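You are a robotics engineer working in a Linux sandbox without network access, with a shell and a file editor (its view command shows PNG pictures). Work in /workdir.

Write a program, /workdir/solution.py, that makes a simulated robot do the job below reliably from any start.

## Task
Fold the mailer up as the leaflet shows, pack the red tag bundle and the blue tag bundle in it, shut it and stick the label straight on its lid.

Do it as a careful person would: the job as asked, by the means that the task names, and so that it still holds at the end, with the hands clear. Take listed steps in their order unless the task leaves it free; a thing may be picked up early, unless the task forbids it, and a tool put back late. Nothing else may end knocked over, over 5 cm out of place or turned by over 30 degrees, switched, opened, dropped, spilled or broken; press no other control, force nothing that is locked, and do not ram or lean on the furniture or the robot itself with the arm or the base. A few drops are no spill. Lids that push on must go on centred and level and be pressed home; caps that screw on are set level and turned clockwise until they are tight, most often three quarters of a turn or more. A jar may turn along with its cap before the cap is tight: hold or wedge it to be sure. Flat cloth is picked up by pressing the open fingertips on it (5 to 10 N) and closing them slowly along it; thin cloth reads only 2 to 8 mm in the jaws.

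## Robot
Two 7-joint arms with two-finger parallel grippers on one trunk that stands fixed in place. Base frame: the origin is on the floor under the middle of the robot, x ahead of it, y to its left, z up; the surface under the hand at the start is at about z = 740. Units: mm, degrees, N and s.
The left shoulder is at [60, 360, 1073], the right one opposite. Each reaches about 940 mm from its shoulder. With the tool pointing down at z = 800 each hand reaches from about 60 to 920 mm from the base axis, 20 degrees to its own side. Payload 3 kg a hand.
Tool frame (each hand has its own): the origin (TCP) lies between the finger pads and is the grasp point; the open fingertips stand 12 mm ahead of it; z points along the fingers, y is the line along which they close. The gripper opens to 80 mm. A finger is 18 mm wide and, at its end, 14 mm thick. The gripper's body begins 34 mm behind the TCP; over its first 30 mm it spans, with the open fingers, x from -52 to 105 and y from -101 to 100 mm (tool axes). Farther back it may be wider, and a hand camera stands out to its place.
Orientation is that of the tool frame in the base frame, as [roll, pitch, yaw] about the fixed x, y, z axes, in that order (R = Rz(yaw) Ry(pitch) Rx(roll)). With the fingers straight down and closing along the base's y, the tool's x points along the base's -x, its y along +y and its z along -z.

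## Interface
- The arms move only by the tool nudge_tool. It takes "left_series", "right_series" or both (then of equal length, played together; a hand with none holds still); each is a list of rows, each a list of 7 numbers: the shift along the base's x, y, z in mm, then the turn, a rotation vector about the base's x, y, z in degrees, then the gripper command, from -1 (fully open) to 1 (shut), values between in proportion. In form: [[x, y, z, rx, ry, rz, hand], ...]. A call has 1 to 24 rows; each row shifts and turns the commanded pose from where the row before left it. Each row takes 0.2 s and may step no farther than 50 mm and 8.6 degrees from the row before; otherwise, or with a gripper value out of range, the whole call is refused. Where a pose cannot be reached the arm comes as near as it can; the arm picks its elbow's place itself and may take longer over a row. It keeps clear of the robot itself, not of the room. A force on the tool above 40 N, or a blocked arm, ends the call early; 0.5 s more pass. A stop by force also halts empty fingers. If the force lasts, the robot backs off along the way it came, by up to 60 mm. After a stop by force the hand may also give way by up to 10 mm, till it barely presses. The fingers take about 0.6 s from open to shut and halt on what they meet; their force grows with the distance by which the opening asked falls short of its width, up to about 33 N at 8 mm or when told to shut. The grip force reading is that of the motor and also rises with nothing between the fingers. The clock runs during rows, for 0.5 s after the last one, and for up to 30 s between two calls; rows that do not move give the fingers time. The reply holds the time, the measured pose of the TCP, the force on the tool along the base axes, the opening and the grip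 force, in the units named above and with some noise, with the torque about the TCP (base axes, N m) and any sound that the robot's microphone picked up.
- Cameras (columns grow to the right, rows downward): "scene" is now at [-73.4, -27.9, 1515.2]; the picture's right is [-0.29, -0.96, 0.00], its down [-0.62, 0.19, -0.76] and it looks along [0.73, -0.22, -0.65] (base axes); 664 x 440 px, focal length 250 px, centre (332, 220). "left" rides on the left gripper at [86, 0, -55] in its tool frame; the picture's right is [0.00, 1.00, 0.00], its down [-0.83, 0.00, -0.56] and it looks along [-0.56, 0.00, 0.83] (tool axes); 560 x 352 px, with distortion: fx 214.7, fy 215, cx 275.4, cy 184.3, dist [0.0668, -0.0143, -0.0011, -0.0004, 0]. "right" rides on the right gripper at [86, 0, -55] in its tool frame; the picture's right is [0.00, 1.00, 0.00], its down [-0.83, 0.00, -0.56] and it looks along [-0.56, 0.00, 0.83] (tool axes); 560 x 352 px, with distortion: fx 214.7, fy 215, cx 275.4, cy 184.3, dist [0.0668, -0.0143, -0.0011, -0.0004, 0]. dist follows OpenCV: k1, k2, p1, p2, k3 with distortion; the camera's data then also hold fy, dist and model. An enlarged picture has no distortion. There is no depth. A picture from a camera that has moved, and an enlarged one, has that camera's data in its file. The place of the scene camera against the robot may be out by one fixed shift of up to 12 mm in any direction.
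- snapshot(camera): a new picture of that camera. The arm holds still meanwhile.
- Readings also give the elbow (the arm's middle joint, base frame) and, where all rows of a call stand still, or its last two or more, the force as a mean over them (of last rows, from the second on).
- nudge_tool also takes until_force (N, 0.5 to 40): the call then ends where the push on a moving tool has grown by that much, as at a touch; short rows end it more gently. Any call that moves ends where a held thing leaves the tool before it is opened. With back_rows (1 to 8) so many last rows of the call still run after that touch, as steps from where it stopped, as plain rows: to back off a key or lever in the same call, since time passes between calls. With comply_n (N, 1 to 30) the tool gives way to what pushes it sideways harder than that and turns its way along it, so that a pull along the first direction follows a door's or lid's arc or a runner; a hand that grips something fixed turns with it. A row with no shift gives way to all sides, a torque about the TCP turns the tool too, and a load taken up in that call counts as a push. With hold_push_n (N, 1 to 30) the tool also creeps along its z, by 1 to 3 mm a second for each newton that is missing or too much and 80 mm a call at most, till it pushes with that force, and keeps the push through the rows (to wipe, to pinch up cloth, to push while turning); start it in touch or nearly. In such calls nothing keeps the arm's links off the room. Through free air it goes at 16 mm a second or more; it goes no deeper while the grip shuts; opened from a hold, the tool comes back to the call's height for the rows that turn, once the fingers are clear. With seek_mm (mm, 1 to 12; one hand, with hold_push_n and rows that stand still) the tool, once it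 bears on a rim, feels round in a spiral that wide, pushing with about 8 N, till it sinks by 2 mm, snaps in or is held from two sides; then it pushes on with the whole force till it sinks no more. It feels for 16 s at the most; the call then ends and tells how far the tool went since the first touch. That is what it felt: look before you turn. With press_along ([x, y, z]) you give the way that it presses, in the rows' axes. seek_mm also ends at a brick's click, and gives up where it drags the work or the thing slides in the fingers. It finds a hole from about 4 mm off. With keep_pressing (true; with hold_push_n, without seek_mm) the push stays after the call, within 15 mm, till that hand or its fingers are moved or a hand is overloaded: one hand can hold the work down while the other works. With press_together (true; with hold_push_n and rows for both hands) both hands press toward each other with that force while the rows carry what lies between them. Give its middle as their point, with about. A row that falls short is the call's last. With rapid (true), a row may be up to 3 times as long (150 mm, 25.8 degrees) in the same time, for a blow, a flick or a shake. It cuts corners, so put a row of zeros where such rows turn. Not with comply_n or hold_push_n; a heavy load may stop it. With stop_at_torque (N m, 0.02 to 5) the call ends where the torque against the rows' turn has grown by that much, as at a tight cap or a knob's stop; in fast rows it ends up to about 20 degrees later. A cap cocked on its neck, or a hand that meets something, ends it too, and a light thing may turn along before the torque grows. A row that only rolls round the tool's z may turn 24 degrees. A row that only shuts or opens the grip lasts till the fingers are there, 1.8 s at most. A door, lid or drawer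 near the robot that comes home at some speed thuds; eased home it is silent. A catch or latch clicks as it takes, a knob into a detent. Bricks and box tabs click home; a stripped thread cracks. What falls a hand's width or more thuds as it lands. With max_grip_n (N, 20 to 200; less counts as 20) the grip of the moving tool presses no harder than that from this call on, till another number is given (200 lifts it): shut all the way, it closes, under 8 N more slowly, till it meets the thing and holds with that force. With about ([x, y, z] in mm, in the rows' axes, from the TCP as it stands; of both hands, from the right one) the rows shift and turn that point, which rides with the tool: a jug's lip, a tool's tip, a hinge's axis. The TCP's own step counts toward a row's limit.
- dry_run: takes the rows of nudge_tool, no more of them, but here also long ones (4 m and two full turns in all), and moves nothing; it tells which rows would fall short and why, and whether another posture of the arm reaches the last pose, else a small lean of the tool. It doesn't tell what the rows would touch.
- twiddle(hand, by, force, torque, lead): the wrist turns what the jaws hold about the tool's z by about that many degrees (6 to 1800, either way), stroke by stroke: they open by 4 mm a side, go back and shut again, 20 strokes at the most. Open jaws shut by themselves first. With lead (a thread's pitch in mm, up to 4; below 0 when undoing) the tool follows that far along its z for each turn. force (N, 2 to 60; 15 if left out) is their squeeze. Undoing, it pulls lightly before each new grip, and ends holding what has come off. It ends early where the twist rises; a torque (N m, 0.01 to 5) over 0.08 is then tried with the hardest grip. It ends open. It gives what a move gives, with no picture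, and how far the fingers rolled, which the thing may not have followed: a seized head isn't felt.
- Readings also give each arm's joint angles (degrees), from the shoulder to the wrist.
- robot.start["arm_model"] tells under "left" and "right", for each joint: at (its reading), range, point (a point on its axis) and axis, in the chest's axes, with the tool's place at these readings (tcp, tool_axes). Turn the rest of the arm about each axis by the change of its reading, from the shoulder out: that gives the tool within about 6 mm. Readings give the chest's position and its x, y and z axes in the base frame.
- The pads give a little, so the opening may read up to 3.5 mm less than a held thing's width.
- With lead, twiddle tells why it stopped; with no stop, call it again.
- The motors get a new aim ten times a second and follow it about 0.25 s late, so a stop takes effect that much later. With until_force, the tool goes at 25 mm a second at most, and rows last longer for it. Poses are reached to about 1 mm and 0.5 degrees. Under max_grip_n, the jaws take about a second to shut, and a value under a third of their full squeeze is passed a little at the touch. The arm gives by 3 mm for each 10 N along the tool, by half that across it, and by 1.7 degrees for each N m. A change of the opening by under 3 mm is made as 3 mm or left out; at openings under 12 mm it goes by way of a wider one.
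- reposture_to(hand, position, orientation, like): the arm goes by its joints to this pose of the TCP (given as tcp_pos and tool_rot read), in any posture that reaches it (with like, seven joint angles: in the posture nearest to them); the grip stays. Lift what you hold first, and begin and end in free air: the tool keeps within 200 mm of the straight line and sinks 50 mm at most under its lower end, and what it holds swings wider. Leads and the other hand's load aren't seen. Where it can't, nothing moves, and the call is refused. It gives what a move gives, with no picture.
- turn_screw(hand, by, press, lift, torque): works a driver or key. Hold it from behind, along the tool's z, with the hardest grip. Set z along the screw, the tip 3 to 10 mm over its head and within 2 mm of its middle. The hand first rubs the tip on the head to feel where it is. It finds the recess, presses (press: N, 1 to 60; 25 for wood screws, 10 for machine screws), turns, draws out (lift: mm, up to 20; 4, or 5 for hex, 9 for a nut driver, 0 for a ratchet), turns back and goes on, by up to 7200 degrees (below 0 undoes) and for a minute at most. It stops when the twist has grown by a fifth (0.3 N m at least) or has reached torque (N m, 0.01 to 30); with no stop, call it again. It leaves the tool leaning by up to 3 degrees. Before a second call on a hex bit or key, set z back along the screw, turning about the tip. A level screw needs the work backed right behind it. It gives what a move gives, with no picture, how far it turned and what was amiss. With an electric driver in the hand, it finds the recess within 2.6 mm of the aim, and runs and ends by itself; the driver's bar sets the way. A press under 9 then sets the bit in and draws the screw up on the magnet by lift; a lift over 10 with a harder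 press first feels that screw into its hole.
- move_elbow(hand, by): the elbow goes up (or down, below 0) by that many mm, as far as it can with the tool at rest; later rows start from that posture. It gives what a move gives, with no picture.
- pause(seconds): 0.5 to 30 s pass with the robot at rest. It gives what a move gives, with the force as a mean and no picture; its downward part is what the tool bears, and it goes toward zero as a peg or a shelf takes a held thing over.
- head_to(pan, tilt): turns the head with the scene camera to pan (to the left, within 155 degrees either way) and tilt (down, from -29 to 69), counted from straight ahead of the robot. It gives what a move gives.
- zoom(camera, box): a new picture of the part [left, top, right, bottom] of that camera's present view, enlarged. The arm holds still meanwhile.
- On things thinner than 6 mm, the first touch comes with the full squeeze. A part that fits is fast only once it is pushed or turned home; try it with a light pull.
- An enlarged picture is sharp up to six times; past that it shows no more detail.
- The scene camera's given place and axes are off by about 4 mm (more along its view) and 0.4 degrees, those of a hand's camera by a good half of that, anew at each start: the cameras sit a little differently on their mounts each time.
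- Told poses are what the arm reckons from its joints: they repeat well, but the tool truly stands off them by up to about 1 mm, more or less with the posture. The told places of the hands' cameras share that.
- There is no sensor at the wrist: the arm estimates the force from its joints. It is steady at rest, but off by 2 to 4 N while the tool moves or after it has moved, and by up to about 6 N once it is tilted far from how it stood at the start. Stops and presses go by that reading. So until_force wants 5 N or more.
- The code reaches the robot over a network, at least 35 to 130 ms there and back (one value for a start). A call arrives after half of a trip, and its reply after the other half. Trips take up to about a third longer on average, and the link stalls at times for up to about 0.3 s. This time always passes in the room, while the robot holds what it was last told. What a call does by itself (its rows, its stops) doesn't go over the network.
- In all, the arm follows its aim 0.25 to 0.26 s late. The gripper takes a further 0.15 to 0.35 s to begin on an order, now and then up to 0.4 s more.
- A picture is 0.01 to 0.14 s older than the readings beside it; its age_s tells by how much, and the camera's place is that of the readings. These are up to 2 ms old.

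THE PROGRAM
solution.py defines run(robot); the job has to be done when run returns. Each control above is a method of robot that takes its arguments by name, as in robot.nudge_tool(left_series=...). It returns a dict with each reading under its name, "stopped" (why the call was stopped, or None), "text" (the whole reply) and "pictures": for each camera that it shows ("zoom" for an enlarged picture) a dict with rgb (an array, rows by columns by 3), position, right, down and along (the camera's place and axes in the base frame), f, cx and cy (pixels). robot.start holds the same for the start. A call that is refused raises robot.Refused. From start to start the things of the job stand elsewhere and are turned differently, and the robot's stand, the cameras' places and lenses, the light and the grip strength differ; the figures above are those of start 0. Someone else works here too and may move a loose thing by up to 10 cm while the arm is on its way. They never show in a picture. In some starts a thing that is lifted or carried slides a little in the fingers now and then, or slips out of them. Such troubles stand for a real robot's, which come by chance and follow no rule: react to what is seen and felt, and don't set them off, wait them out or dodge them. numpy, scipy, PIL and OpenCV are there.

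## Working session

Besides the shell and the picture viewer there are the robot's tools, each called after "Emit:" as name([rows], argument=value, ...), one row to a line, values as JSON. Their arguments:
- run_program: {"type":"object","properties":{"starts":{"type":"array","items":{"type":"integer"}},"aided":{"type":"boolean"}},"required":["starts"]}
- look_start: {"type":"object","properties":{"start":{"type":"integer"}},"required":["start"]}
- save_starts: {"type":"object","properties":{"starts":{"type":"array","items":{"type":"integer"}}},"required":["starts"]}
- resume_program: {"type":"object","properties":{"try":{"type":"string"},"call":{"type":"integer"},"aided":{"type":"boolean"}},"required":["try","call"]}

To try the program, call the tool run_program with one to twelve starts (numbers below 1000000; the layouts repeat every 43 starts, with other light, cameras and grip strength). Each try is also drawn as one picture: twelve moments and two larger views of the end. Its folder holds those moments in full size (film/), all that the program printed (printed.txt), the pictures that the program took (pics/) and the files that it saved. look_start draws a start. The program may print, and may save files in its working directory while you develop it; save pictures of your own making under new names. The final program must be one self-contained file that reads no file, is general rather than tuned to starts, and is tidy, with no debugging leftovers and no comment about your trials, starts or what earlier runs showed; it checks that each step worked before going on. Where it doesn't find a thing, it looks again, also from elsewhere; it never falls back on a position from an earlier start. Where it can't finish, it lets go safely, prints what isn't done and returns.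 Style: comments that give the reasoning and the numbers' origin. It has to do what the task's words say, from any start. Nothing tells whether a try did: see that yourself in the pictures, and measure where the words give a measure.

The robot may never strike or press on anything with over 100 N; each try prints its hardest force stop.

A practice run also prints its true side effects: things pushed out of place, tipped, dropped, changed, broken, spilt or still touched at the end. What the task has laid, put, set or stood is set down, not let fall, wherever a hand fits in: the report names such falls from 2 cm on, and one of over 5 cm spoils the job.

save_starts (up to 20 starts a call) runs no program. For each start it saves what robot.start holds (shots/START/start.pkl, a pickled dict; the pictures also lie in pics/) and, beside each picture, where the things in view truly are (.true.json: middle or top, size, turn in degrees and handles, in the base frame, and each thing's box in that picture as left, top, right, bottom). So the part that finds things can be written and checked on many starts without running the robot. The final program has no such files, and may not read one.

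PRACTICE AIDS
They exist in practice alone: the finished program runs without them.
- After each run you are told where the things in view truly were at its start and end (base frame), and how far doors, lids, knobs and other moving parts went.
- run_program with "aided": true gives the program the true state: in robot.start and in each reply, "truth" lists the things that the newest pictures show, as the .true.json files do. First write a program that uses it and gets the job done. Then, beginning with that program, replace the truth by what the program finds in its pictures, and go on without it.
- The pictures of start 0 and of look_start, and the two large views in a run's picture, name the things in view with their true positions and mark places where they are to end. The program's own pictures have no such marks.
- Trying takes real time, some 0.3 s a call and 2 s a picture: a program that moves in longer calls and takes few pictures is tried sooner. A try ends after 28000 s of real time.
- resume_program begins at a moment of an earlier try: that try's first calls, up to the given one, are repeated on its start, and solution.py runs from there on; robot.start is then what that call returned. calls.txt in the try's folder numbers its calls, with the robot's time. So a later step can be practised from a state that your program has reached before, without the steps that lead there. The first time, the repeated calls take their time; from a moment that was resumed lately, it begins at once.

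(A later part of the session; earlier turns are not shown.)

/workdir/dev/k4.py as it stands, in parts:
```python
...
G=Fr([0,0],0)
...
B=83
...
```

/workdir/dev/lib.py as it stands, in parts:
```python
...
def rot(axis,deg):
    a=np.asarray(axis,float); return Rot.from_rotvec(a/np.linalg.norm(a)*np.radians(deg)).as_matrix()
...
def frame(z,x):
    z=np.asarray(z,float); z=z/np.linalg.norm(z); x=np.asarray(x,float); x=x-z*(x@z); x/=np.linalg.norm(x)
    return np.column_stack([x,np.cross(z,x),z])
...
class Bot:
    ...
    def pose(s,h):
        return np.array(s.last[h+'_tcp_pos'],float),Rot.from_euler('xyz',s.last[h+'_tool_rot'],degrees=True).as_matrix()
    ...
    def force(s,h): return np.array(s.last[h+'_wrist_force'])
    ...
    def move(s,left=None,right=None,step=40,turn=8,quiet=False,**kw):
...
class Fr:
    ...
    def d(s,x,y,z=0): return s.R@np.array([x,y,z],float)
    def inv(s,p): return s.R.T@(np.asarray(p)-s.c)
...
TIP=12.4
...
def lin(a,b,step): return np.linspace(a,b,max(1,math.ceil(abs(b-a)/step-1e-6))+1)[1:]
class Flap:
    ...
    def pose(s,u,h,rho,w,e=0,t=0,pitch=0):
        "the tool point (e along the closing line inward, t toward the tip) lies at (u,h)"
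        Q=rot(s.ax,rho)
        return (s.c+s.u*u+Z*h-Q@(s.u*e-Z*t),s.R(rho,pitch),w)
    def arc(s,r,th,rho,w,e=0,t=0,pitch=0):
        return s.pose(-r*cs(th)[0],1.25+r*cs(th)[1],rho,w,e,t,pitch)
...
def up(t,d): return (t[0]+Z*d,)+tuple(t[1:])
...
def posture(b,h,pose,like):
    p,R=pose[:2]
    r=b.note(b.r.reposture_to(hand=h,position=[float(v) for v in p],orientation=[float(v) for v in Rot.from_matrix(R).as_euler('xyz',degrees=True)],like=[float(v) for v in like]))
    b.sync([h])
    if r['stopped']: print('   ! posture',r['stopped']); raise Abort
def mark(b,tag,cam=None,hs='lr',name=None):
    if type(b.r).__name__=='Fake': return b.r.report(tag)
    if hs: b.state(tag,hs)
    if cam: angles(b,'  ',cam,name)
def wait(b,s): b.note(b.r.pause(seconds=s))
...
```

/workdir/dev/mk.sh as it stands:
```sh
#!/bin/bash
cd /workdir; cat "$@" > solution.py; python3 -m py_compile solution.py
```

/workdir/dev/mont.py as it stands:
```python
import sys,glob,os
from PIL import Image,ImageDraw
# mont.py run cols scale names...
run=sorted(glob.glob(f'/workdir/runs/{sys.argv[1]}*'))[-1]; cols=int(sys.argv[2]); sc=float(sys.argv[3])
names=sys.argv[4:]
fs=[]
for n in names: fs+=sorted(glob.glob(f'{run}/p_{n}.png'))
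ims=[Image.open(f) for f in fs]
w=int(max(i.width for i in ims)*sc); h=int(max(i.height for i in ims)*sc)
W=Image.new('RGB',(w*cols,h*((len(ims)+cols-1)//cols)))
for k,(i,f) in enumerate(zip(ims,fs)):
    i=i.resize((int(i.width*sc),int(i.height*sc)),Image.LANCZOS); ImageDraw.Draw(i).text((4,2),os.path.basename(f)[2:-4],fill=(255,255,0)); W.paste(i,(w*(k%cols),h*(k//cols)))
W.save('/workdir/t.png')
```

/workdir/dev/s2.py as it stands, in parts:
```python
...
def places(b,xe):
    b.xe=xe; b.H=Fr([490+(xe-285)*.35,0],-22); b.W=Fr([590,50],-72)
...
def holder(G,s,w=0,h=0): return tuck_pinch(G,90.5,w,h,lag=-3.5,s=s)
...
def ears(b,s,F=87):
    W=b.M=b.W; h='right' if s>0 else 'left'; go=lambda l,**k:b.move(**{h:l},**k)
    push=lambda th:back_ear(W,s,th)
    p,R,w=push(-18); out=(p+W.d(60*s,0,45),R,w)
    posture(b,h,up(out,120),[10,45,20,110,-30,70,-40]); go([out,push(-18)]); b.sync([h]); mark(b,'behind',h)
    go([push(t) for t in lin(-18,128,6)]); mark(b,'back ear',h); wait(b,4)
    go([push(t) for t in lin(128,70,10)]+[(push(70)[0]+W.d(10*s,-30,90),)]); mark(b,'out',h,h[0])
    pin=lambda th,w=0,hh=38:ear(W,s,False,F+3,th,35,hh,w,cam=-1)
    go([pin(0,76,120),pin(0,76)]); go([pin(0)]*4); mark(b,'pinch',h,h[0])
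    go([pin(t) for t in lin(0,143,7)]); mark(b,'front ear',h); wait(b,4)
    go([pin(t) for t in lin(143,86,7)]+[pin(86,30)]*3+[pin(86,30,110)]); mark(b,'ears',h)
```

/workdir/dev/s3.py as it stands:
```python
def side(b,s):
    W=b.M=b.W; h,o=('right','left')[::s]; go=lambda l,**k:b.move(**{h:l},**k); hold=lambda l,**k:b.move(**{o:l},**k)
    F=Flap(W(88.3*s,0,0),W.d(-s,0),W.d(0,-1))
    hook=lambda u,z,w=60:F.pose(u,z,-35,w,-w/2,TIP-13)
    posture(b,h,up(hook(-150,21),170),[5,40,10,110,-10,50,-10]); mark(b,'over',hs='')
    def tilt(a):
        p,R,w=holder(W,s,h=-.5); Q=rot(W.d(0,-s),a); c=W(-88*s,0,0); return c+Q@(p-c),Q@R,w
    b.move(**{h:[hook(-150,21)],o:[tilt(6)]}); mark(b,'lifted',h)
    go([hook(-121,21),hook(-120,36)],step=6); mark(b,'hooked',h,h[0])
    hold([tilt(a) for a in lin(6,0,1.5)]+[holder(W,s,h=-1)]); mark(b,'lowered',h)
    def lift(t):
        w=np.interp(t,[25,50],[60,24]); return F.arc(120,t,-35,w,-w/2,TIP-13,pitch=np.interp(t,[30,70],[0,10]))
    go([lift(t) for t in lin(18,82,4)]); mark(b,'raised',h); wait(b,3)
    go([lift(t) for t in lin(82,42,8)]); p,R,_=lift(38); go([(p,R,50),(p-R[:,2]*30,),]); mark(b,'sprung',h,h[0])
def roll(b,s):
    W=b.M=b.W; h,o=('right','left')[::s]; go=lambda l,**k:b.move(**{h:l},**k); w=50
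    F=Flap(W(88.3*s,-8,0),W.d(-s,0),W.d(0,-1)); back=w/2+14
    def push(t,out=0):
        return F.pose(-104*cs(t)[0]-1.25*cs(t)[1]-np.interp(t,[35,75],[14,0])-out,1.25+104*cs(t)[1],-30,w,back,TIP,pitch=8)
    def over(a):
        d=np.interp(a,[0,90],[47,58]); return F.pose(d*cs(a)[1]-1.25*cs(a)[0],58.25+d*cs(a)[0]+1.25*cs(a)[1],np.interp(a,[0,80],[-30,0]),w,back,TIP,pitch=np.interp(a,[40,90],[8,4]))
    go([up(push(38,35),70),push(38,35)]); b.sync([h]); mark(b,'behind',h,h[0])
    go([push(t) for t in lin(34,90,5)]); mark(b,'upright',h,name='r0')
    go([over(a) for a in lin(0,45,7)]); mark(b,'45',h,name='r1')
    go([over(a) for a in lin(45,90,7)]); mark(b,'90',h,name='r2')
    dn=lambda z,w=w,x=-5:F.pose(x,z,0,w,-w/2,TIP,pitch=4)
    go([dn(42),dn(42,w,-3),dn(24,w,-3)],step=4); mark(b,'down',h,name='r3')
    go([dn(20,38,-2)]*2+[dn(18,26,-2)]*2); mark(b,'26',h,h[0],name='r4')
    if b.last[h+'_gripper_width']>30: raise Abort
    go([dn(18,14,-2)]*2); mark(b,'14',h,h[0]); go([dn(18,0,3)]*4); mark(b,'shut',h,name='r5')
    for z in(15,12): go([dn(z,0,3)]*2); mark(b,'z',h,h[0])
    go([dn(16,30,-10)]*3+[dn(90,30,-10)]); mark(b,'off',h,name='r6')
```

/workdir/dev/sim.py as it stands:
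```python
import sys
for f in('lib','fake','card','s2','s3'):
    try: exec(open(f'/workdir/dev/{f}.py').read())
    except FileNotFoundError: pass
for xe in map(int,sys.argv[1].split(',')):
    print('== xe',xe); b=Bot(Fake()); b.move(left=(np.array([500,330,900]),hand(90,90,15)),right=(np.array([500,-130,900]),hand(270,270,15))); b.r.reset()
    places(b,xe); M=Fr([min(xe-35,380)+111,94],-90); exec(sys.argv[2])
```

```bash
cd /workdir; python3 - <<'E'
s=open('dev/s2.py').read()
s=s.replace("lin(0,143,7)","lin(0,132,7)").replace("lin(143,86,7)","lin(132,86,7)")
open('dev/s2.py','w').write(s)
s=open('dev/s3.py').read()
a=s.index("    hook=lambda u,z"); z=s.index("def roll")
s=s[:a]+'''    D=24; A=6.5
    hook=lambda x,z,w=76:F.pose(88.3-x,z,-35,w,-w/2,TIP-D)
    posture(b,h,up(hook(234,30),170),[5,40,10,110,-10,50,-10]); mark(b,'over',hs='')
    def tilt(a):
        p,R,w=holder(W,s,h=-.5); Q=rot(W.d(0,-s),a); c=W(-211*s,0,0); return c+Q@(p-c),Q@R,w
    def edge(): t=b.T['mailer %s inner wall'%h]; print('    edge',W.inv(t['handles'][0]))
    b.move(**{h:[hook(234,30)],o:[tilt(A)]}); mark(b,'lifted',h); edge()
    go([hook(205,30)]*2,step=8); mark(b,'hooked',h,h[0],name='hook'); edge()
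    def lift(t):
        w=np.interp(t,[25,50],[76,24]); return F.arc(120,t,-35,w,-w/2,TIP-D,pitch=np.interp(t,[30,70],[0,10]))
    b.move(**{o:[tilt(a) for a in lin(A,0,1.5)]+[holder(W,s,h=-1)],h:[lift(t) for t in np.linspace(16,24,6)]}); mark(b,'lowered',h)
    go([lift(t) for t in lin(24,82,4)]); mark(b,'raised',h); wait(b,3)
    go([lift(t) for t in lin(82,42,8)]); p,R,_=lift(38); go([(p,R,50),(p-R[:,2]*40,),]); mark(b,'sprung',h,h[0])
'''+s[z:]
open('dev/s3.py','w').write(s)
E
sed -i 's/    def edge(): t=b.T\[.*/    def edge():\n        if b.T: print("    edge",W.inv(b.T["mailer %s inner wall"%h]["handles"][0]))/' dev/s3.py
python3 dev/sim.py 437 "b.move(left=(holder(b.W,1)[0]+[0,0,100],)); posture(b,'left',holder(b.W,1),[21,15,2,124,38,26,-82]); b.r.reset(); side(b,1)"
cat > dev/r.py <<'E'
def run(robot):
    b=Bot(robot); places(b,437); side(b,1); roll(b,1)
E
dev/mk.sh dev/lib.py dev/s2.py dev/s3.py dev/r.py
```

```text
== xe 437
```

Emit:
resume_program(try="075_start9", call=100, aided=true)

```text
start 9: the program ran to its end; ended at 239 s after 35 calls; force stops 0; side effects: order box flap is still touched; picture: runs/076_start9/film.png
truly, at the start (base frame, mm): mailer middle [561.0, -145.0, 741.0], turned -88.0 degrees; red tag bundle middle [630.0, 182.0, 748.0], turned -117.0 degrees; mailer inside top [565.0, -145.0, 743.0], turned -88.0 degrees; blue tag bundle middle [755.0, 134.0, 748.0], turned -159.0 degrees; label middle [728.0, -439.0, 815.0], turned -119.0 degrees; mailer right back ear middle [646.0, -251.0, 741.0], turned to 0.0 degrees (shut 90.0, open 0.0); mailer right wall top middle [566.0, -294.0, 741.0], turned to 0.0 degrees (shut 90.0, open 0.0); mailer right inner wall middle [567.0, -326.0, 741.0],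 turned to 0.0 degrees (shut 90.0, open 0.0); mailer right outer wall middle [565.0, -262.0, 741.0], turned to -0.0 degrees (shut 90.0, open 0.0); mailer right lid wing middle [728.0, -238.0, 741.0], turned to 0.0 degrees (shut 90.0, open 0.0); mailer right front ear middle [483.0, -257.0, 741.0], turned to -0.0 degrees (shut 90.0, open 0.0); mailer back wall middle [644.0, -143.0, 741.0], turned to -0.0 degrees (shut 90.0, open 0.0); label feeder middle [764.0, -458.0, 777.0], turned -119.0 degrees; mailer lid middle [724.0, -140.0, 741.0], turned to -0.0 degrees (shut 90.0, open 0.0); mailer left inner wall middle [555.0, 35.0, 741.0], turned to 0.0 degrees (shut 90.0, open 0.0); mailer front wall middle [479.0, -148.0, 741.0], turned to 0.0 degrees (shut 90.0, open 0.0)
truly, at the end (base frame, mm): mailer middle [594.0, 50.0, 742.0], turned -72.0 degrees; red tag bundle middle [491.0, 378.0, 748.0], turned 90.0 degrees; mailer inside top [597.0, 51.0, 743.0], turned -72.0 degrees; blue tag bundle middle [490.0, 488.0, 748.0], turned 90.0 degrees; label middle [728.0, -439.0, 815.0], turned -119.0 degrees; mailer right inner wall middle [623.0, -41.0, 799.0], turned to 62.6 degrees (shut 90.0, open 0.0); mailer tuck flap middle [638.0, 64.0, 928.0], turned to 0.6 degrees (shut 90.0, open 0.0); mailer right lid wing middle [673.0, -27.0, 852.0], turned to -1.4 degrees (shut 90.0, open 0.0); mailer right wall top middle [631.0, -68.0, 789.0], turned to 53.3 degrees (shut 90.0, open 0.0); mailer right front ear middle [589.0, -44.0, 770.0], turned to 82.7 degrees (shut 90.0, open 0.0); mailer right outer wall middle [626.0, -52.0, 764.0], turned to 50.5 degrees (shut 90.0, open 0.0); mailer lid middle [643.0, 66.0, 851.0], turned to 4.6 degrees (shut 90.0, open 0.0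); mailer left lid wing middle [613.0, 159.0, 852.0], turned to 0.1 degrees (shut 90.0, open 0.0); mailer front wall middle [540.0, 33.0, 770.0], turned to 85.5 degrees (shut 90.0, open 0.0); mailer back wall middle [645.0, 66.0, 770.0], turned to 88.9 degrees (shut 90.0, open 0.0); mailer left back ear middle [613.0, 170.0, 769.0], turned to -1.1 degrees (shut 90.0, open 0.0)
truly, parts that move: mailer right back ear turns from 90 (shut) to 0 (open) degrees: 0 at the start, -1.2 to 131.7 on the way, 85.5 at the end; mailer right wall top turns from 90 (shut) to 0 (open) degrees: 0 at the start, 0 to 95.8 on the way, 53.3 at the end; mailer right inner wall turns from 90 (shut) to 0 (open) degrees: 0 at the start, 0 to 111 on the way, 62.6 at the end; mailer right outer wall turns from 90 (shut) to 0 (open) degrees: -0 at the start, -0 to 90.4 on the way, 50.5 at the end; mailer right lid wing turns from 90 (shut) to 0 (open) degrees: 0 at the start, -4.3 to 0 on the way, -1.4 at the end; mailer right front ear turns from 90 (shut) to 0 (open) degrees: -0 at the start, -37.9 to 134.3 on the way, 82.7 at the end; mailer back wall turns from 90 (shut) to 0 (open) degrees: -0 at the start, -0 to 90.7 on the way, 88.9 at the end; mailer lid turns from 90 (shut) to 0 (open) degrees: -0 at the start, -0 to 6.2 on the way, 4.6 at the end
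0.1,0.4,2.6 F-1.8,1.8,8.4 w2.8 g40 | r 159.5,0.1,62.0 e-0.6,0.1,-0.4 F3.1,1.9,1.2 w76.0 g1
   BW=89 FW=90 L=4.2 RBE=75 RFE=78 RIW=8.0 RLW=-1.4 ROW=15 RWT=9.2 TF=0.9 @593,52,742 y-72 t1
raised l -49.6,50.1,203.7 e0.4,0.3,1.6 F-3.3,1.0,5.1 w2.8 g40 | r 88.7,0.1,117.7 e0.2,0.1,0.2 F3.2,1.3,0.3 w23.8 g1
   BW=88 FW=84 L=6.2 RBE=89 RFE=89 RIW=5.8 RLW=-1.4 ROW=86 RWT=6.6 @593,51,742 y-72 t0
sprung r 179.2,-0.8,112.1 e0.1,0.6,-0.3 F1.0,0.9,1.0 w49.6 g0
   BW=88 LBE=-1.1 L=5.4 RBE=84 RFE=80 RIW=1.4 RLW=-1.4 ROW=44 RWT=1.4 @593,49,742 y-72 t0
behind r 258.4,-8.3,55.7 e0.0,0.0,0.0 F0.1,2.2,1.7 w49.6 g0
   BW=88 LBE=-1.1 L=5.2 RBE=84 RFE=80 RIW=1.4 RLW=-1.4 ROW=43 RWT=1.4 @593,49,742 y-72 t0
upright l -49.2,50.1,203.3 e0.8,0.3,1.2 F0.7,1.1,4.9 w2.8 g40 | r 129.6,-7.5,97.0 e0.1,0.5,0.5 F0.9,0.9,0.4 w49.6 g0
   BW=88 FW=83 L=5.0 RBE=89 RFE=89 RIW=3.1 RLW=-1.4 ROW=89 RWT=3.9 TF=0.9 @592,50,742 y-72 t0
45 l -49.6,50.1,203.2 e0.4,0.3,1.1 F-1.9,1.7,5.2 w2.8 g40 | r 93.4,-7.9,100.3 e0.6,0.1,0.8 F4.2,-0.1,1.5 w49.4 g0
   BW=88 FW=83 L=4.9 RBE=90 RFE=90 RIW=13 RLW=-1.4 ROW=90 RWT=35 TF=0.8 @592,50,742 y-73 t0
90 l -49.4,49.9,203.2 e0.6,0.1,1.1 F-1.0,1.5,4.9 w2.8 g40 | r 69.3,-8.0,72.6 e0.0,-0.0,0.7 F1.2,0.4,1.6 w49.4 g0
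   BW=88 FW=83 L=4.6 RBE=90 RFE=90 RIW=11 RLW=-1.4 ROW=90 RWT=81 TF=1.0 @592,50,741 y-72 t0
down l -49.3,50.0,203.1 e0.7,0.2,1.0 F-1.0,1.6,5.3 w2.8 g40 | r 66.4,-7.9,37.9 e0.1,0.1,1.5 F2.3,-0.4,3.9 w49.9 g1
   BW=88 FW=84 L=4.5 RBE=90 RFE=90 RIW=37 RLW=-1.4 ROW=90 RWT=93 TF=1.2 @592,50,741 y-72 t0
26 r 78.8,-8.2,29.9 e1.5,-0.2,-0.5 F4.4,-0.1,2.1 w24.6 g3
   BW=88 FW=85 L=4.6 RBE=90 RFE=90 RIW=64 RLW=-1.4 ROW=90 RWT=96 TF=1.0 @592,50,741 y-72 t0
14 r 83.9,-7.6,31.5 e0.6,0.4,1.1 F3.7,-0.5,1.6 w15.0 g6
   BW=89 FW=86 L=4.6 RBE=90 RFE=90 RIW=99 RLW=-1.4 ROW=90 RWT=73 TF=0.9 @593,50,741 y-72 t0
shut l -49.9,50.2,203.0 e0.1,0.4,0.9 F-2.9,2.6,5.7 w2.8 g40 | r 85.9,-7.5,31.4 e0.6,0.5,1.0 F3.2,1.5,5.6 w9.1 g39
   BW=89 FW=86 L=4.8 RBE=90 RFE=90 RIW=111 RLW=-1.4 ROW=90 RWT=69 @593,51,742 y-72 t0
z r 85.9,-7.5,31.4 e0.6,0.5,4.0 F2.1,1.4,7.6 w9.1 g40
   BW=89 FW=86 L=4.7 RBE=90 RFE=90 RIW=111 RLW=-1.4 ROW=90 RWT=69 @593,51,742 y-72 t0
z r 85.9,-7.3,31.3 e0.6,0.7,6.9 F4.5,-3.4,15.6 w9.1 g40
   BW=89 FW=86 L=4.7 RBE=90 RFE=90 RIW=111 RLW=-1.4 ROW=90 RWT=69 @593,51,741 y-72 t0
off l -49.0,50.0,202.8 e1.0,0.2,0.7 F0.1,2.5,4.7 w2.8 g40 | r 83.9,-7.8,102.1 e0.6,0.2,-0.3 F1.3,-0.9,-0.2 w30.1 g0
   BW=89 FW=86 L=4.7 RBE=86 RFE=83 RIW=63 RLW=-1.4 ROW=50 RWT=53 @594,50,742 y-72 t0
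```

```bash
cd /workdir; head -12 runs/076_start9/printed.txt; tail -16 runs/076_start9/calls.txt
cat > dev/r.py <<'E'
def run(robot):
    b=Bot(robot); places(b,437); W=b.M=b.W; s=1; h='right'; b.w['right']=14
    F=Flap(W(88.3*s,-8,0),W.d(-s,0),W.d(0,-1)); go=lambda l,**k:b.move(right=l,**k)
    dn=lambda z,w:F.pose(3.2,z,0,w,0,TIP,pitch=0)
    go([dn(17,14)]*2); go([dn(17,9.2)]*5); mark(b,'9',h,h[0])
    for z in(15,13,10,7,4):
        go([dn(z,9.2)]*3); mark(b,'z%d'%z,h,h[0])
        if b.force(h)[2]>26: break
    wait(b,3); mark(b,'waited',h,h[0],name='r5')
    go([dn(16,9.2)]*2); go([dn(16,30)]*3+[dn(90,30)]); mark(b,'off',h,h[0],name='r6')
E
dev/mk.sh dev/lib.py dev/s2.py dev/s3.py dev/r.py
```

```text
lifted l -73.7,49.2,218.2 e0.3,-0.6,-1.4 F-0.2,1.9,1.9 w2.8 g40 | r 195.8,-0.1,42.5 e-0.5,-0.1,0.2 F0.5,0.9,0.6 w75.8 g0
   BW=85 LBE=-1.1 L=3.0 RBE=75 RFE=78 RLW=-1.4 ROW=0.8 @592,58,756 y-72 t7
    edge [192.9   4.6  33. ]
hooked r 166.8,0.5,41.8 e-0.4,0.5,-0.5 F0.9,0.1,1.9 w75.8 g0
   BW=85 FW=90 L=3.0 RBE=75 RFE=78 RLW=-1.4 ROW=0.8 @592,58,756 y-72 t7
    edge [192.9   4.6  33. ]
lowered l -49.9,50.2,204.7 e0.1,0.4,2.6 F-1.8,1.8,8.4 w2.8 g40 | r 159.5,0.1,62.0 e-0.6,0.1,-0.4 F3.1,1.9,1.2 w76.0 g1
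   BW=89 FW=90 L=4.2 RBE=75 RFE=78 RIW=8.0 RLW=-1.4 ROW=15 RWT=9.2 TF=0.9 @593,52,742 y-72 t1
raised l -49.6,50.1,203.7 e0.4,0.3,1.6 F-3.3,1.0,5.1 w2.8 g40 | r 88.7,0.1,117.7 e0.2,0.1,0.2 F3.2,1.3,0.3 w23.8 g1
   BW=88 FW=84 L=6.2 RBE=89 RFE=89 RIW=5.8 RLW=-1.4 ROW=86 RWT=6.6 @593,51,742 y-72 t0
sprung r 179.2,-0.8,112.1 e0.1,0.6,-0.3 F1.0,0.9,1.0 w49.6 g0
   BW=88 LBE=-1.1 L=5.4 RBE=84 RFE=80 RIW=1.4 RLW=-1.4 ROW=44 RWT=1.4 @593,49,742 y-72 t0
120 225.4 s nudge_tool
121 225.5 s snapshot
122 228.5 s nudge_tool
123 228.6 s snapshot
124 230.7 s nudge_tool
125 230.8 s snapshot
126 232.5 s nudge_tool
127 232.7 s snapshot
128 234.1 s nudge_tool
129 234.2 s snapshot
130 235.4 s nudge_tool
131 235.6 s snapshot
132 236.6 s nudge_tool
133 236.7 s snapshot
134 238.4 s nudge_tool
135 238.5 s snapshot
```

Emit:
resume_program(try="076_start9", call=127, aided=true)

```text
start 9: the program ran to its end; ended at 250 s after 19 calls; force stops 0; side effects: order box flap is still touched; picture: runs/077_start9/film.png
truly, at the start (base frame, mm): mailer middle [561.0, -145.0, 741.0], turned -88.0 degrees; red tag bundle middle [630.0, 182.0, 748.0], turned -117.0 degrees; mailer inside top [565.0, -145.0, 743.0], turned -88.0 degrees; blue tag bundle middle [755.0, 134.0, 748.0], turned -159.0 degrees; label middle [728.0, -439.0, 815.0], turned -119.0 degrees; mailer right back ear middle [646.0, -251.0, 741.0], turned to 0.0 degrees (shut 90.0, open 0.0); mailer right wall top middle [566.0, -294.0, 741.0], turned to 0.0 degrees (shut 90.0, open 0.0); mailer right inner wall middle [567.0, -326.0, 741.0], turned to 0.0 degrees (shut 90.0, open 0.0); mailer right outer wall middle [565.0, -262.0, 741.0], turned to -0.0 degrees (shut 90.0, open 0.0); mailer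 right lid wing middle [728.0, -238.0, 741.0], turned to 0.0 degrees (shut 90.0, open 0.0); mailer right front ear middle [483.0, -257.0, 741.0], turned to -0.0 degrees (shut 90.0, open 0.0); mailer back wall middle [644.0, -143.0, 741.0], turned to -0.0 degrees (shut 90.0, open 0.0); label feeder middle [764.0, -458.0, 777.0], turned -119.0 degrees; mailer lid middle [724.0, -140.0, 741.0], turned to -0.0 degrees (shut 90.0, open 0.0); mailer left inner wall middle [555.0, 35.0, 741.0], turned to 0.0 degrees (shut 90.0, open 0.0); mailer front wall middle [479.0, -148.0, 741.0], turned to 0.0 degrees (shut 90.0, open 0.0)
truly, at the end (base frame, mm): mailer middle [593.0, 51.0, 742.0], turned -72.0 degrees; red tag bundle middle [491.0, 378.0, 748.0], turned 90.0 degrees; mailer inside top [597.0, 52.0, 743.0], turned -72.0 degrees; blue tag bundle middle [490.0, 488.0, 748.0], turned 90.0 degrees; label middle [728.0, -439.0, 815.0], turned -119.0 degrees; mailer right wall top middle [619.0, -30.0, 799.0], turned to 88.2 degrees (shut 90.0, open 0.0); mailer tuck flap middle [638.0, 66.0, 928.0], turned to 1.2 degrees (shut 90.0, open 0.0); mailer right lid wing middle [673.0, -26.0, 852.0], turned to -1.4 degrees (shut 90.0, open 0.0); mailer right inner wall middle [618.0, -27.0, 771.0], turned to 91.1 degrees (shut 90.0, open 0.0); mailer right outer wall middle [620.0, -33.0, 770.0], turned to 89.5 degrees (shut 90.0, open 0.0); mailer right front ear middle [589.0, -40.0, 769.0], turned to 89.4 degrees (shut 90.0, open 0.0); mailer right back ear middle [648.0, -21.0, 769.0], turned to 89.5 degrees (shut 90.0, open 0.0); mailer left lid wing middle [612.0, 160.0, 852.0], turned to 0.1 degrees (shut 90.0, open 0.0); mailer lid middle [642.0, 67.0, 851.0], turned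 to 3.2 degrees (shut 90.0, open 0.0); mailer front wall middle [540.0, 34.0, 770.0], turned to 88.2 degrees (shut 90.0, open 0.0); mailer back wall middle [644.0, 68.0, 770.0], turned to 89.5 degrees (shut 90.0, open 0.0)
truly, parts that move: mailer right back ear turns from 90 (shut) to 0 (open) degrees: 0 at the start, 0 to 90 on the way, 89.5 at the end; mailer right wall top turns from 90 (shut) to 0 (open) degrees: 0 at the start, 0 to 95.8 on the way, 88.2 at the end; mailer right inner wall turns from 90 (shut) to 0 (open) degrees: 0 at the start, 0 to 108.2 on the way, 91.1 at the end; mailer right outer wall turns from 90 (shut) to 0 (open) degrees: -0 at the start, -0 to 90.4 on the way, 89.5 at the end; mailer right lid wing turns from 90 (shut) to 0 (open) degrees: 0 at the start, -1.4 to 0 on the way, -1.4 at the end; mailer right front ear turns from 90 (shut) to 0 (open) degrees: -0 at the start, -0 to 90.1 on the way, 89.4 at the end; mailer back wall turns from 90 (shut) to 0 (open) degrees: -0 at the start, -0 to 89.5 on the way, 89.5 at the end; mailer lid turns from 90 (shut) to 0 (open) degrees: -0 at the start, -0 to 6.2 on the way, 3.2 at the end
   ! ['stopped in row 2 (right hand): the held thing left the tool; the commanded pose is now the measured one']
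9 r 85.7,-7.4,30.3 e0.6,0.6,0.9 F0.8,-1.0,3.8 w9.5 g4
   BW=89 FW=86 LBE=-1.1 L=4.3 RBE=90 RFE=90 RIW=105 RLW=-1.4 ROW=90 RWT=76 TF=0.8 @592,51,742 y-72 t0
   ! ['heard: click, click']
z15 r 85.9,-7.3,29.8 e0.8,0.7,2.4 F0.9,-2.7,4.4 w9.6 g5
   BW=89 FW=87 LBE=-1.1 L=4.3 RBE=90 RFE=90 RIW=100 RLW=-1.4 ROW=90 RWT=80 TF=0.8 @593,51,742 y-72 t0
z13 r 85.6,-6.9,28.2 e0.5,1.1,2.8 F0.8,-1.2,6.1 w9.5 g4
   BW=89 FW=88 LBE=-1.1 L=4.2 RBE=90 RFE=90 RIW=100 RLW=-1.4 ROW=90 RWT=80 TF=0.8 @593,51,742 y-72 t0
z10 r 85.3,-6.7,27.3 e0.2,1.3,4.9 F1.2,-2.6,11.0 w9.5 g4
   BW=89 FW=88 LBE=-1.1 L=4.2 RBE=90 RFE=90 RIW=100 RLW=-1.4 ROW=90 RWT=80 TF=0.8 @593,51,742 y-72 t0
z7 r 85.2,-6.3,27.3 e0.1,1.7,7.9 F2.0,-5.2,16.3 w9.5 g4
   BW=89 FW=88 LBE=-1.1 L=4.2 RBE=90 RFE=90 RIW=100 RLW=-1.4 ROW=90 RWT=81 TF=0.8 @593,51,742 y-72 t0
z4 r 85.5,-5.9,26.3 e0.4,2.1,9.9 F3.1,-6.3,20.5 w9.6 g5
   BW=89 FW=88 LBE=-1.1 L=4.2 RBE=90 RFE=90 RIW=92 RLW=-1.4 ROW=90 RWT=89 TF=0.7 @593,52,742 y-72 t0
waited r 85.4,-5.4,26.2 e0.3,2.6,9.8 F1.6,-2.8,19.1 w9.6 g4
   BW=89 FW=88 LBE=-1.1 L=4.2 RBE=90 RFE=90 RIW=91 RLW=-1.4 ROW=90 RWT=89 @594,52,742 y-72 t0
off r 85.3,-7.6,102.0 e0.2,0.4,-0.4 F0.6,0.3,0.6 w29.6 g0
   BW=90 FW=88 LBE=-1.1 L=3.2 RBE=90 RFE=89 RIW=91 RLW=-1.4 ROW=90 RWT=88 TF=1.2 @593,51,742 y-72 t0
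```

```bash
cd /workdir; tail -3 runs/077_start9/calls.txt; python3 - <<'E'
s=open('dev/s3.py').read()
a=s.index("    go([dn(18,14,-2)]*2)")
s=s[:a]+'''    dn=lambda z,w:F.pose(3.2,z,0,w,0,TIP,pitch=0)
    go([dn(18,14)]*2+[dn(18,9.2)]*4); mark(b,'9',h,h[0])
    go([dn(z,9.2) for z in (16,14,12,10,8,6,4,4,4)]); mark(b,'pressed',h,h[0])
    go([dn(17,9.2)]*2+[dn(17,24)]*3+[dn(32,24)]); mark(b,'off',h,h[0],name='r6')
def wall_grip(G,s,w=0,z=44):
    return G(85*s,-8,z),frame(-Z,G.d(0,-1)),w
def between(A,B,t): return Fr(A.c+(B.c-A.c)*t,A.yaw+(B.yaw-A.yaw)*t)
def let_go_tuck(b,G,s):
    o=('right','left')[::s][1]; p,R,_=holder(G,s)
    b.move(**{o:[(p,R,40)]*3+[(p-R[:,2]*50,),(p-R[:,2]*50+G.d(-150*s,0,20),)]})
def take_tuck(b,G,s):
    o=('right','left')[::s][1]; p,R,_=holder(G,s,h=1)
    posture(b,o,(p-R[:,2]*50+G.d(-60*s,0,10),R),[21,15,2,124,38,26,-82])
    b.move(**{o:[(p-R[:,2]*50,R,60),(p,R,60)]}); b.move(**{o:[(p,R,0)]*4+[holder(G,s,h=-1)]}); mark(b,'tuck',o,o[0])
def switch(b):
    W=b.W; W2=Fr([W.c[0],-W.c[1]],-180-W.yaw)
    b.move(right=[wall_grip(W,1)]*4); let_go_tuck(b,W,1); mark(b,'wall','right')
    b.M=b.W=W2; b.move(right=[wall_grip(between(W,W2,t),1) for t in lin(0,1,.1)]); mark(b,'moved','right','r')
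    b.move(right=[wall_grip(W2,1,30)]*3+[wall_grip(W2,1,30,90),(W2(150,-60,200),)])
    take_tuck(b,W2,-1)
'''
open('dev/s3.py','w').write(s)
E
python3 dev/sim.py 437 "b.move(left=(holder(b.W,1)[0]+[0,0,100],)); posture(b,'left',holder(b.W,1),[21,15,2,124,38,26,-82]); posture(b,'right',wall_grip(b.W,1),[25,41,6,108,-10,28,20]); b.r.reset(); switch(b); ears(b,-1); side(b,-1); roll(b,-1)"
cat > dev/r.py <<'E'
def run(robot):
    b=Bot(robot); places(b,437); b.M=b.W; b.move(right=[wall_grip(b.W,1,30)]); switch(b); ears(b,-1); side(b,-1); roll(b,-1)
E
dev/mk.sh dev/lib.py dev/s2.py dev/s3.py dev/r.py
```

```text
144 248.4 s nudge_tool
145 250.3 s nudge_tool
146 250.4 s snapshot
== xe 437
wall       gap   57 finger/hand   L  31@8 R  40@8 low 127 wall 135 e0
back ear   gap   42 flange/hand   L  10@8 R  31@8 low  93 wall 135 e0
out        gap   42 flange/hand   L  13@8 R  31@8 low 122 wall 135 e0
pinch      gap   37 hand/hand     L  20@8 R  31@8 low 122 wall 135 e0
front ear  gap   50 flange/hand   L  36@8 R  31@8 low 122 wall 135 e0
ears       gap   39 hand/finger   L  37@8 R  31@8 low 122 wall 135 e0
over       gap   39 hand/finger   L  44@8 R  31@8 low 194 wall 135 e0
45         gap   58 hand/finger   L  29@8 R  31@8 low 165 wall 135 e0
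90         gap   40 hand/finger   L  31@8 R  31@8 low 155 wall 135 e0
down       gap   47 hand/finger   L  33@8 R  31@8 low 119 wall 135 e0
```

Emit:
resume_program(try="077_start9", call=146, aided=true)

```text
start 9: the program ran to its end; ended at 350 s after 60 calls; force stops 0; side effects: order box flap is still touched; picture: runs/078_start9/film.png
truly, at the start (base frame, mm): mailer middle [561.0, -145.0, 741.0], turned -88.0 degrees; red tag bundle middle [630.0, 182.0, 748.0], turned -117.0 degrees; mailer inside top [565.0, -145.0, 743.0], turned -88.0 degrees; blue tag bundle middle [755.0, 134.0, 748.0], turned -159.0 degrees; label middle [728.0, -439.0, 815.0], turned -119.0 degrees; mailer right back ear middle [646.0, -251.0, 741.0], turned to 0.0 degrees (shut 90.0, open 0.0); mailer right wall top middle [566.0, -294.0, 741.0], turned to 0.0 degrees (shut 90.0, open 0.0); mailer right inner wall middle [567.0, -326.0, 741.0], turned to 0.0 degrees (shut 90.0, open 0.0); mailer right outer wall middle [565.0, -262.0, 741.0], turned to -0.0 degrees (shut 90.0, open 0.0); mailer right lid wing middle [728.0, -238.0, 741.0], turned to 0.0 degrees (shut 90.0, open 0.0); mailer right front ear middle [483.0, -257.0, 741.0], turned to -0.0 degrees (shut 90.0, open 0.0); mailer back wall middle [644.0, -143.0, 741.0], turned to -0.0 degrees (shut 90.0, open 0.0); label feeder middle [764.0, -458.0, 777.0], turned -119.0 degrees; mailer lid middle [724.0, -140.0, 741.0], turned to -0.0 degrees (shut 90.0, open 0.0); mailer left inner wall middle [555.0, 35.0, 741.0], turned to 0.0 degrees (shut 90.0, open 0.0); mailer front wall middle [479.0, -148.0, 741.0], turned to 0.0 degrees (shut 90.0, open 0.0)
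truly, at the end (base frame, mm): mailer middle [592.0, -51.0, 742.0], turned -108.0 degrees; red tag bundle middle [491.0, 378.0, 748.0], turned 90.0 degrees; mailer inside top [596.0, -53.0, 743.0], turned -108.0 degrees; blue tag bundle middle [490.0, 488.0, 748.0], turned 90.0 degrees; label middle [728.0, -439.0, 815.0], turned -119.0 degrees; mailer left inner wall middle [617.0, 26.0, 772.0], turned to 101.8 degrees (shut 90.0, open 0.0); mailer left wall top middle [618.0, 30.0, 799.0], turned to 77.3 degrees (shut 90.0, open 0.0); mailer left outer wall middle [619.0, 33.0, 770.0], turned to 89.6 degrees (shut 90.0, open 0.0); mailer left front ear middle [588.0, 39.0, 770.0], turned to 89.5 degrees (shut 90.0, open 0.0); mailer left back ear middle [647.0, 20.0, 769.0], turned to 89.5 degrees (shut 90.0, open 0.0); mailer tuck flap middle [637.0, -66.0, 928.0], turned to 0.5 degrees (shut 90.0, open 0.0); mailer front wall middle [540.0, -35.0, 770.0], turned to 87.9 degrees (shut 90.0, open 0.0); mailer right lid wing middle [612.0, -160.0, 852.0], turned to -1.4 degrees (shut 90.0, open 0.0); mailer lid middle [641.0, -67.0, 851.0], turned to 3.7 degrees (shut 90.0, open 0.0); mailer back wall middle [644.0, -68.0, 770.0], turned to 89.4 degrees (shut 90.0, open 0.0); mailer right wall top middle [566.0, -133.0, 799.0], turned to 87.2 degrees (shut 90.0, open 0.0)
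truly, parts that move: mailer right back ear turns from 90 (shut) to 0 (open) degrees: 0 at the start, 0 to 89.5 on the way, 89.5 at the end; mailer right wall top turns from 90 (shut) to 0 (open) degrees: 0 at the start, 0 to 89.5 on the way, 87.2 at the end; mailer right inner wall turns from 90 (shut) to 0 (open) degrees: 0 at the start, 0 to 108.2 on the way, 92.1 at the end; mailer right outer wall turns from 90 (shut) to 0 (open) degrees: -0 at the start, -0 to 90 on the way, 89.5 at the end; mailer right lid wing turns from 90 (shut) to 0 (open) degrees: 0 at the start, -1.4 to 0 on the way, -1.4 at the end; mailer right front ear turns from 90 (shut) to 0 (open) degrees: -0 at the start, -0 to 89.5 on the way, 89.4 at the end; mailer back wall turns from 90 (shut) to 0 (open) degrees: -0 at the start, -0 to 89.8 on the way, 89.4 at the end; mailer lid turns from 90 (shut) to 0 (open) degrees: -0 at the start, -0 to 5.4 on the way, 3.7 at the end
9.7,-0.8,61.9 e0.5,-0.8,-0.5 F-1.5,-2.8,-2.9 w76.6 g0 | r 50.5,49.8,203.7 e0.5,0.0,1.6 F1.0,0.8,2.6 w2.8 g40
   BW=90 FW=90 LBE=77 LFE=76 LIW=8.6 LLW=-1.4 LOW=14 LWT=9.9 L=4.9 RLW=-1.4 RWT=87 TF=-0.7 @596,-51,742 y-108 t0
raised l -89.0,-0.2,117.6 e-0.5,-0.2,0.1 F-3.5,-1.1,1.7 w23.6 g1 | r 50.8,49.4,203.6 e0.8,-0.4,1.5 F-0.2,0.2,3.2 w2.8 g40
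   BW=89 FW=88 LBE=89 LFE=89 LIW=5.4 LLW=-1.4 LOW=84 LWT=9.4 L=5.4 RLW=-1.4 RWT=87 @594,-51,742 y-108 t0
sprung l -179.1,-1.6,112.6 e0.0,-0.2,0.2 F-1.2,0.2,-0.5 w49.6 g0
   BW=89 LBE=85 LFE=84 LIW=1.4 LLW=-1.4 LOW=44 LWT=4.6 L=3.4 RBE=90 RLW=-1.4 RWT=87 TF=1.0 @591,-50,742 y-108 t0
behind l -259.3,-8.3,57.0 e0.0,0.0,0.0 F-0.9,2.0,1.0 w49.6 g0
   BW=89 LBE=85 LFE=84 LIW=1.4 LLW=-1.4 LOW=44 LWT=4.6 L=3.3 RIW=92 RLW=-1.4 RWT=87 TF=1.0 @591,-50,742 y-108 t0
upright l -129.5,-8.1,96.1 e-0.0,-0.1,-0.4 F-1.1,1.4,-0.7 w49.4 g0 | r 50.8,49.3,203.9 e0.8,-0.5,1.8 F0.1,1.9,3.6 w2.8 g40
   BW=89 FW=88 LBE=89 LFE=89 LIW=3.2 LLW=-1.4 LOW=87 LWT=7.2 L=3.2 RLW=-1.4 RWT=87 TF=1.2 @591,-50,742 y-108 t0
45 l -93.1,-8.3,99.3 e-0.2,-0.3,-0.2 F-1.7,0.5,0.8 w49.4 g0 | r 51.5,49.5,203.8 e1.5,-0.3,1.7 F3.1,1.7,2.8 w2.8 g40
   BW=89 FW=88 LBE=90 LFE=90 LIW=12 LLW=-1.4 LOW=90 LWT=34 L=3.2 RLW=-1.4 RWT=87 TF=1.1 @590,-51,742 y-107 t0
90 l -68.1,-8.3,71.6 e1.2,-0.3,-0.3 F-0.7,1.7,2.5 w49.4 g0 | r 51.1,49.3,203.8 e1.1,-0.5,1.7 F2.3,2.1,1.7 w2.8 g40
   BW=89 FW=88 LBE=90 LFE=90 LIW=10 LLW=-1.4 LOW=90 LWT=82 L=3.3 RLW=-1.4 RWT=87 TF=1.0 @590,-50,742 y-108 t0
down l -65.9,-8.6,36.8 e0.4,-0.6,0.4 F-2.1,0.7,3.0 w49.8 g1 | r 50.7,49.3,203.8 e0.7,-0.5,1.7 F1.3,2.1,3.2 w2.8 g40
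   BW=89 FW=88 LBE=90 LFE=90 LIW=30 LLW=-1.4 LOW=90 LWT=99 L=3.2 RIW=92 RLW=-1.4 TF=1.1 @591,-50,741 y-108 t0
26 l -77.8,-8.4,30.0 e-0.5,-0.4,-0.4 F-2.7,1.9,1.6 w25.0 g5
   BW=89 FW=88 LBE=90 LFE=90 LIW=60 LLW=-1.4 LOW=90 LWT=99 L=3.5 RLW=-1.4 RWT=87 TF=0.8 @591,-51,741 y-108 t0
   ! ['stopped in row 5 (left hand): the held thing left the tool; the commanded pose is now the measured one']
9 l -85.5,-8.0,30.9 e-0.4,-0.0,0.5 F0.1,-1.0,-0.1 w9.2 g40
   BW=89 FW=88 LBE=90 LFE=90 LIW=106 LLW=-1.4 LOW=90 LWT=74 L=3.3 RLW=-1.4 RWT=87 TF=1.0 @591,-51,742 y-108 t0
pressed l -84.8,-6.6,30.7 e0.3,1.4,14.3 F-3.9,-11.8,26.3 w9.4 g40
   BW=89 FW=88 LBE=90 LFE=90 LIW=106 LLW=-1.4 LOW=90 LWT=75 L=4.1 RLW=-1.4 RWT=87 @592,-52,742 y-108 t0
off l -85.4,-7.9,44.7 e-0.3,0.1,0.3 F-0.8,0.8,-0.2 w24.2 g0
   BW=89 FW=88 LBE=90 LFE=90 LIW=102 LLW=-1.4 LOW=90 LWT=77 L=3.7 RLW=-1.4 RWT=87 @592,-51,742 y-108 t0
```

```bash
cd /workdir; grep -n '!' runs/078_start9/printed.txt; head -22 runs/078_start9/printed.txt | cut -c1-170; tail -12 runs/078_start9/calls.txt; python3 dev/mont.py 078 2 1 hook r6
```

```text
43:   ! ['stopped in row 5 (left hand): the held thing left the tool; the commanded pose is now the measured one']
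wall l -221.5,46.4,268.3 e-0.4,-0.2,-0.1 F-1.9,1.2,0.9 w39.8 g0 | r 85.5,-8.2,44.2 e0.5,-0.2,0.2 F1.3,-1.1,0.2 w9.5 g40
   BW=90 FW=88 LFE=-38 L=2.4 RBE=90 RFE=90 RIW=92 RLW=-1.4 ROW=90 RWT=88 @592,52,742 y-72 t0
moved r 85.0,-8.5,44.3 e-0.0,-0.5,0.3 F0.4,-0.2,1.0 w9.5 g40
   BW=90 FW=88 LBE=-1.1 LFE=-38 L=2.4 RBE=90 RFE=90 RIW=92 RLW=-1.4 ROW=90 RWT=88 @592,-50,742 y-108 t0
tuck r 49.9,49.6,203.9 e-0.1,-0.2,1.8 F0.5,-0.0,4.5 w2.8 g40
   BW=90 FW=88 LBE=-1.1 LFE=-38 L=3.4 RBE=90 RIW=92 RLW=-1.4 ROW=90 RWT=87 TF=0.7 @593,-50,742 y-108 t0
behind l -130.4,29.5,32.4 e0.0,0.0,0.0 F-0.9,0.5,-0.6 w79.8 g0 | r 50.0,49.4,203.9 e-0.0,-0.4,1.8 F-0.4,-0.0,4.0 w2.8 g40
   BW=90 FW=88 LBE=-1.1 LFE=-38 LWT=0.8 L=3.1 RLW=-1.4 RWT=87 TF=0.9 @592,-50,742 y-108 t0
back ear l -49.8,18.7,45.3 e0.9,-0.7,-0.6 F-2.3,0.7,2.6 w30.1 g1 | r 50.4,49.6,203.9 e0.4,-0.2,1.8 F0.8,1.3,3.6 w2.8 g40
   BW=90 FW=88 LBE=134 LFE=-38 LWT=0.8 L=2.9 RIW=92 RLW=-1.4 RWT=87 TF=1.1 @592,-50,742 y-108 t0
out l -78.2,-29.5,136.3 e-0.3,-0.5,-0.4 F-0.5,1.2,0.1 w72.4 g0
   BW=90 FW=88 LBE=77 LFE=-38 LWT=0.8 L=3.4 RLW=-1.4 RWT=87 @593,-50,742 y-108 t0
pinch l -119.4,-55.1,39.2 e0.6,-1.1,-0.0 F1.4,-0.2,2.9 w2.8 g40
   BW=90 FW=89 LBE=77 LWT=0.8 L=2.1 RLW=-1.4 RWT=87 TF=1.8 @590,-49,742 y-108 t0
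front ear l -63.3,-29.1,38.8 e-1.7,-1.1,-0.5 F-5.8,1.0,0.9 w2.8 g40 | r 52.2,50.1,203.9 e2.2,0.3,1.8 F3.9,0.5,4.2 w2.8 g40
   BW=89 FW=90 LBE=77 LFE=131 LLW=-1.4 LWT=0.8 L=2.3 RIW=92 RLW=-1.4 TF=2.0 @590,-51,742 y-108 t0
ears l -86.7,-20.7,110.9 e0.7,-1.6,-0.4 F0.4,-0.5,0.2 w29.8 g0 | r 50.5,49.4,203.8 e0.5,-0.4,1.7 F0.4,1.3,2.7 w2.8 g40
   BW=89 FW=90 LBE=77 LFE=76 LLW=-1.4 LWT=0.8 L=3.3 RLW=-1.4 RWT=87 TF=1.0 @591,-50,742 y-108 t0
lifted l -195.3,-0.2,42.1 e0.9,-0.2,-0.2 F-1.2,-0.2,-0.7 w76.6 g0 | r 74.9,49.9,220.1 e1.0,0.1,0.5 F-0.5,0.7,-0.1 w2.8 g40
   BW=89 LBE=77 LFE=75 LLW=-1.4 LWT=0.8 L=1.2 RIW=92 RLW=-1.4 RWT=87 TF=-1.0 @600,-55,761 y-108 t8
    edge [-196.9   10.7   44. ]
hooked l -166.9,-0.5,42.4 e0.3,-0.5,0.1 F-0.7,0.2,0.9 w76.6 g0
195 336.8 s snapshot
196 339.7 s nudge_tool
197 339.9 s snapshot
198 341.4 s nudge_tool
199 341.6 s snapshot
200 344.0 s nudge_tool
201 345.0 s nudge_tool
202 345.2 s snapshot
203 347.6 s nudge_tool
204 347.8 s snapshot
205 350.1 s nudge_tool
206 350.3 s snapshot
```

View /workdir/t.png

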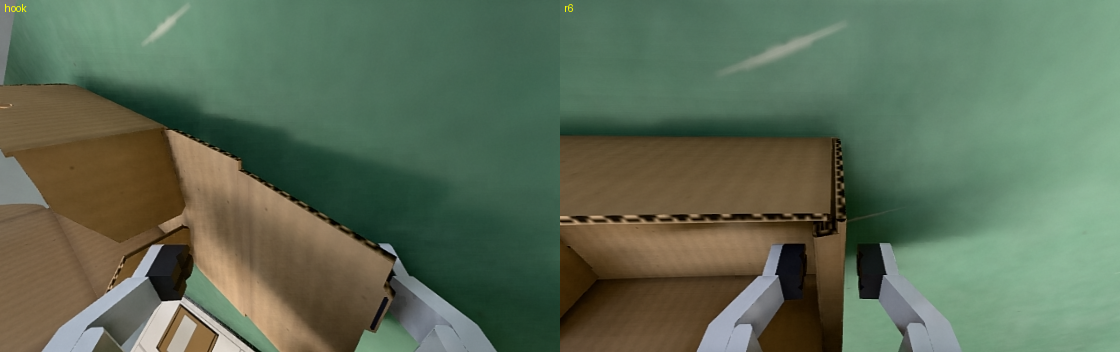

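```bash
cd /workdir; cat > dev/r.py <<'E'
def run(robot):
    b=Bot(robot); places(b,437); s=-1; h='left'; b.w[h]=25; W=b.M=b.W=Fr([590,-50],-108)
    F=Flap(W(88.3*s,-8,0),W.d(-s,0),W.d(0,-1)); go=lambda l,**k:b.move(**{h:l},**k)
    dn=lambda z,rho,w=15:F.pose(-1.25,z,rho,w,-w/2,TIP-41)
    go([dn(59,0)]*4); mark(b,'15',h,h[0])
    go([dn(55,0)]*3); mark(b,'press',h,h[0])
    for r in(4,6,7.5,9,10.5):
        go([dn(55,r)]*4,turn=1); mark(b,'r%d'%r,h,h[0])
    go([dn(52,8)]*3+[dn(49,6)]*3); mark(b,'home',h,h[0])
    go([dn(60,0)]*2); go([dn(60,0,24)]*3+[dn(80,0,24)]); mark(b,'off',h,h[0],name='r6')
E
dev/mk.sh dev/lib.py dev/s2.py dev/s3.py dev/r.py
```

```text
(no output)
```

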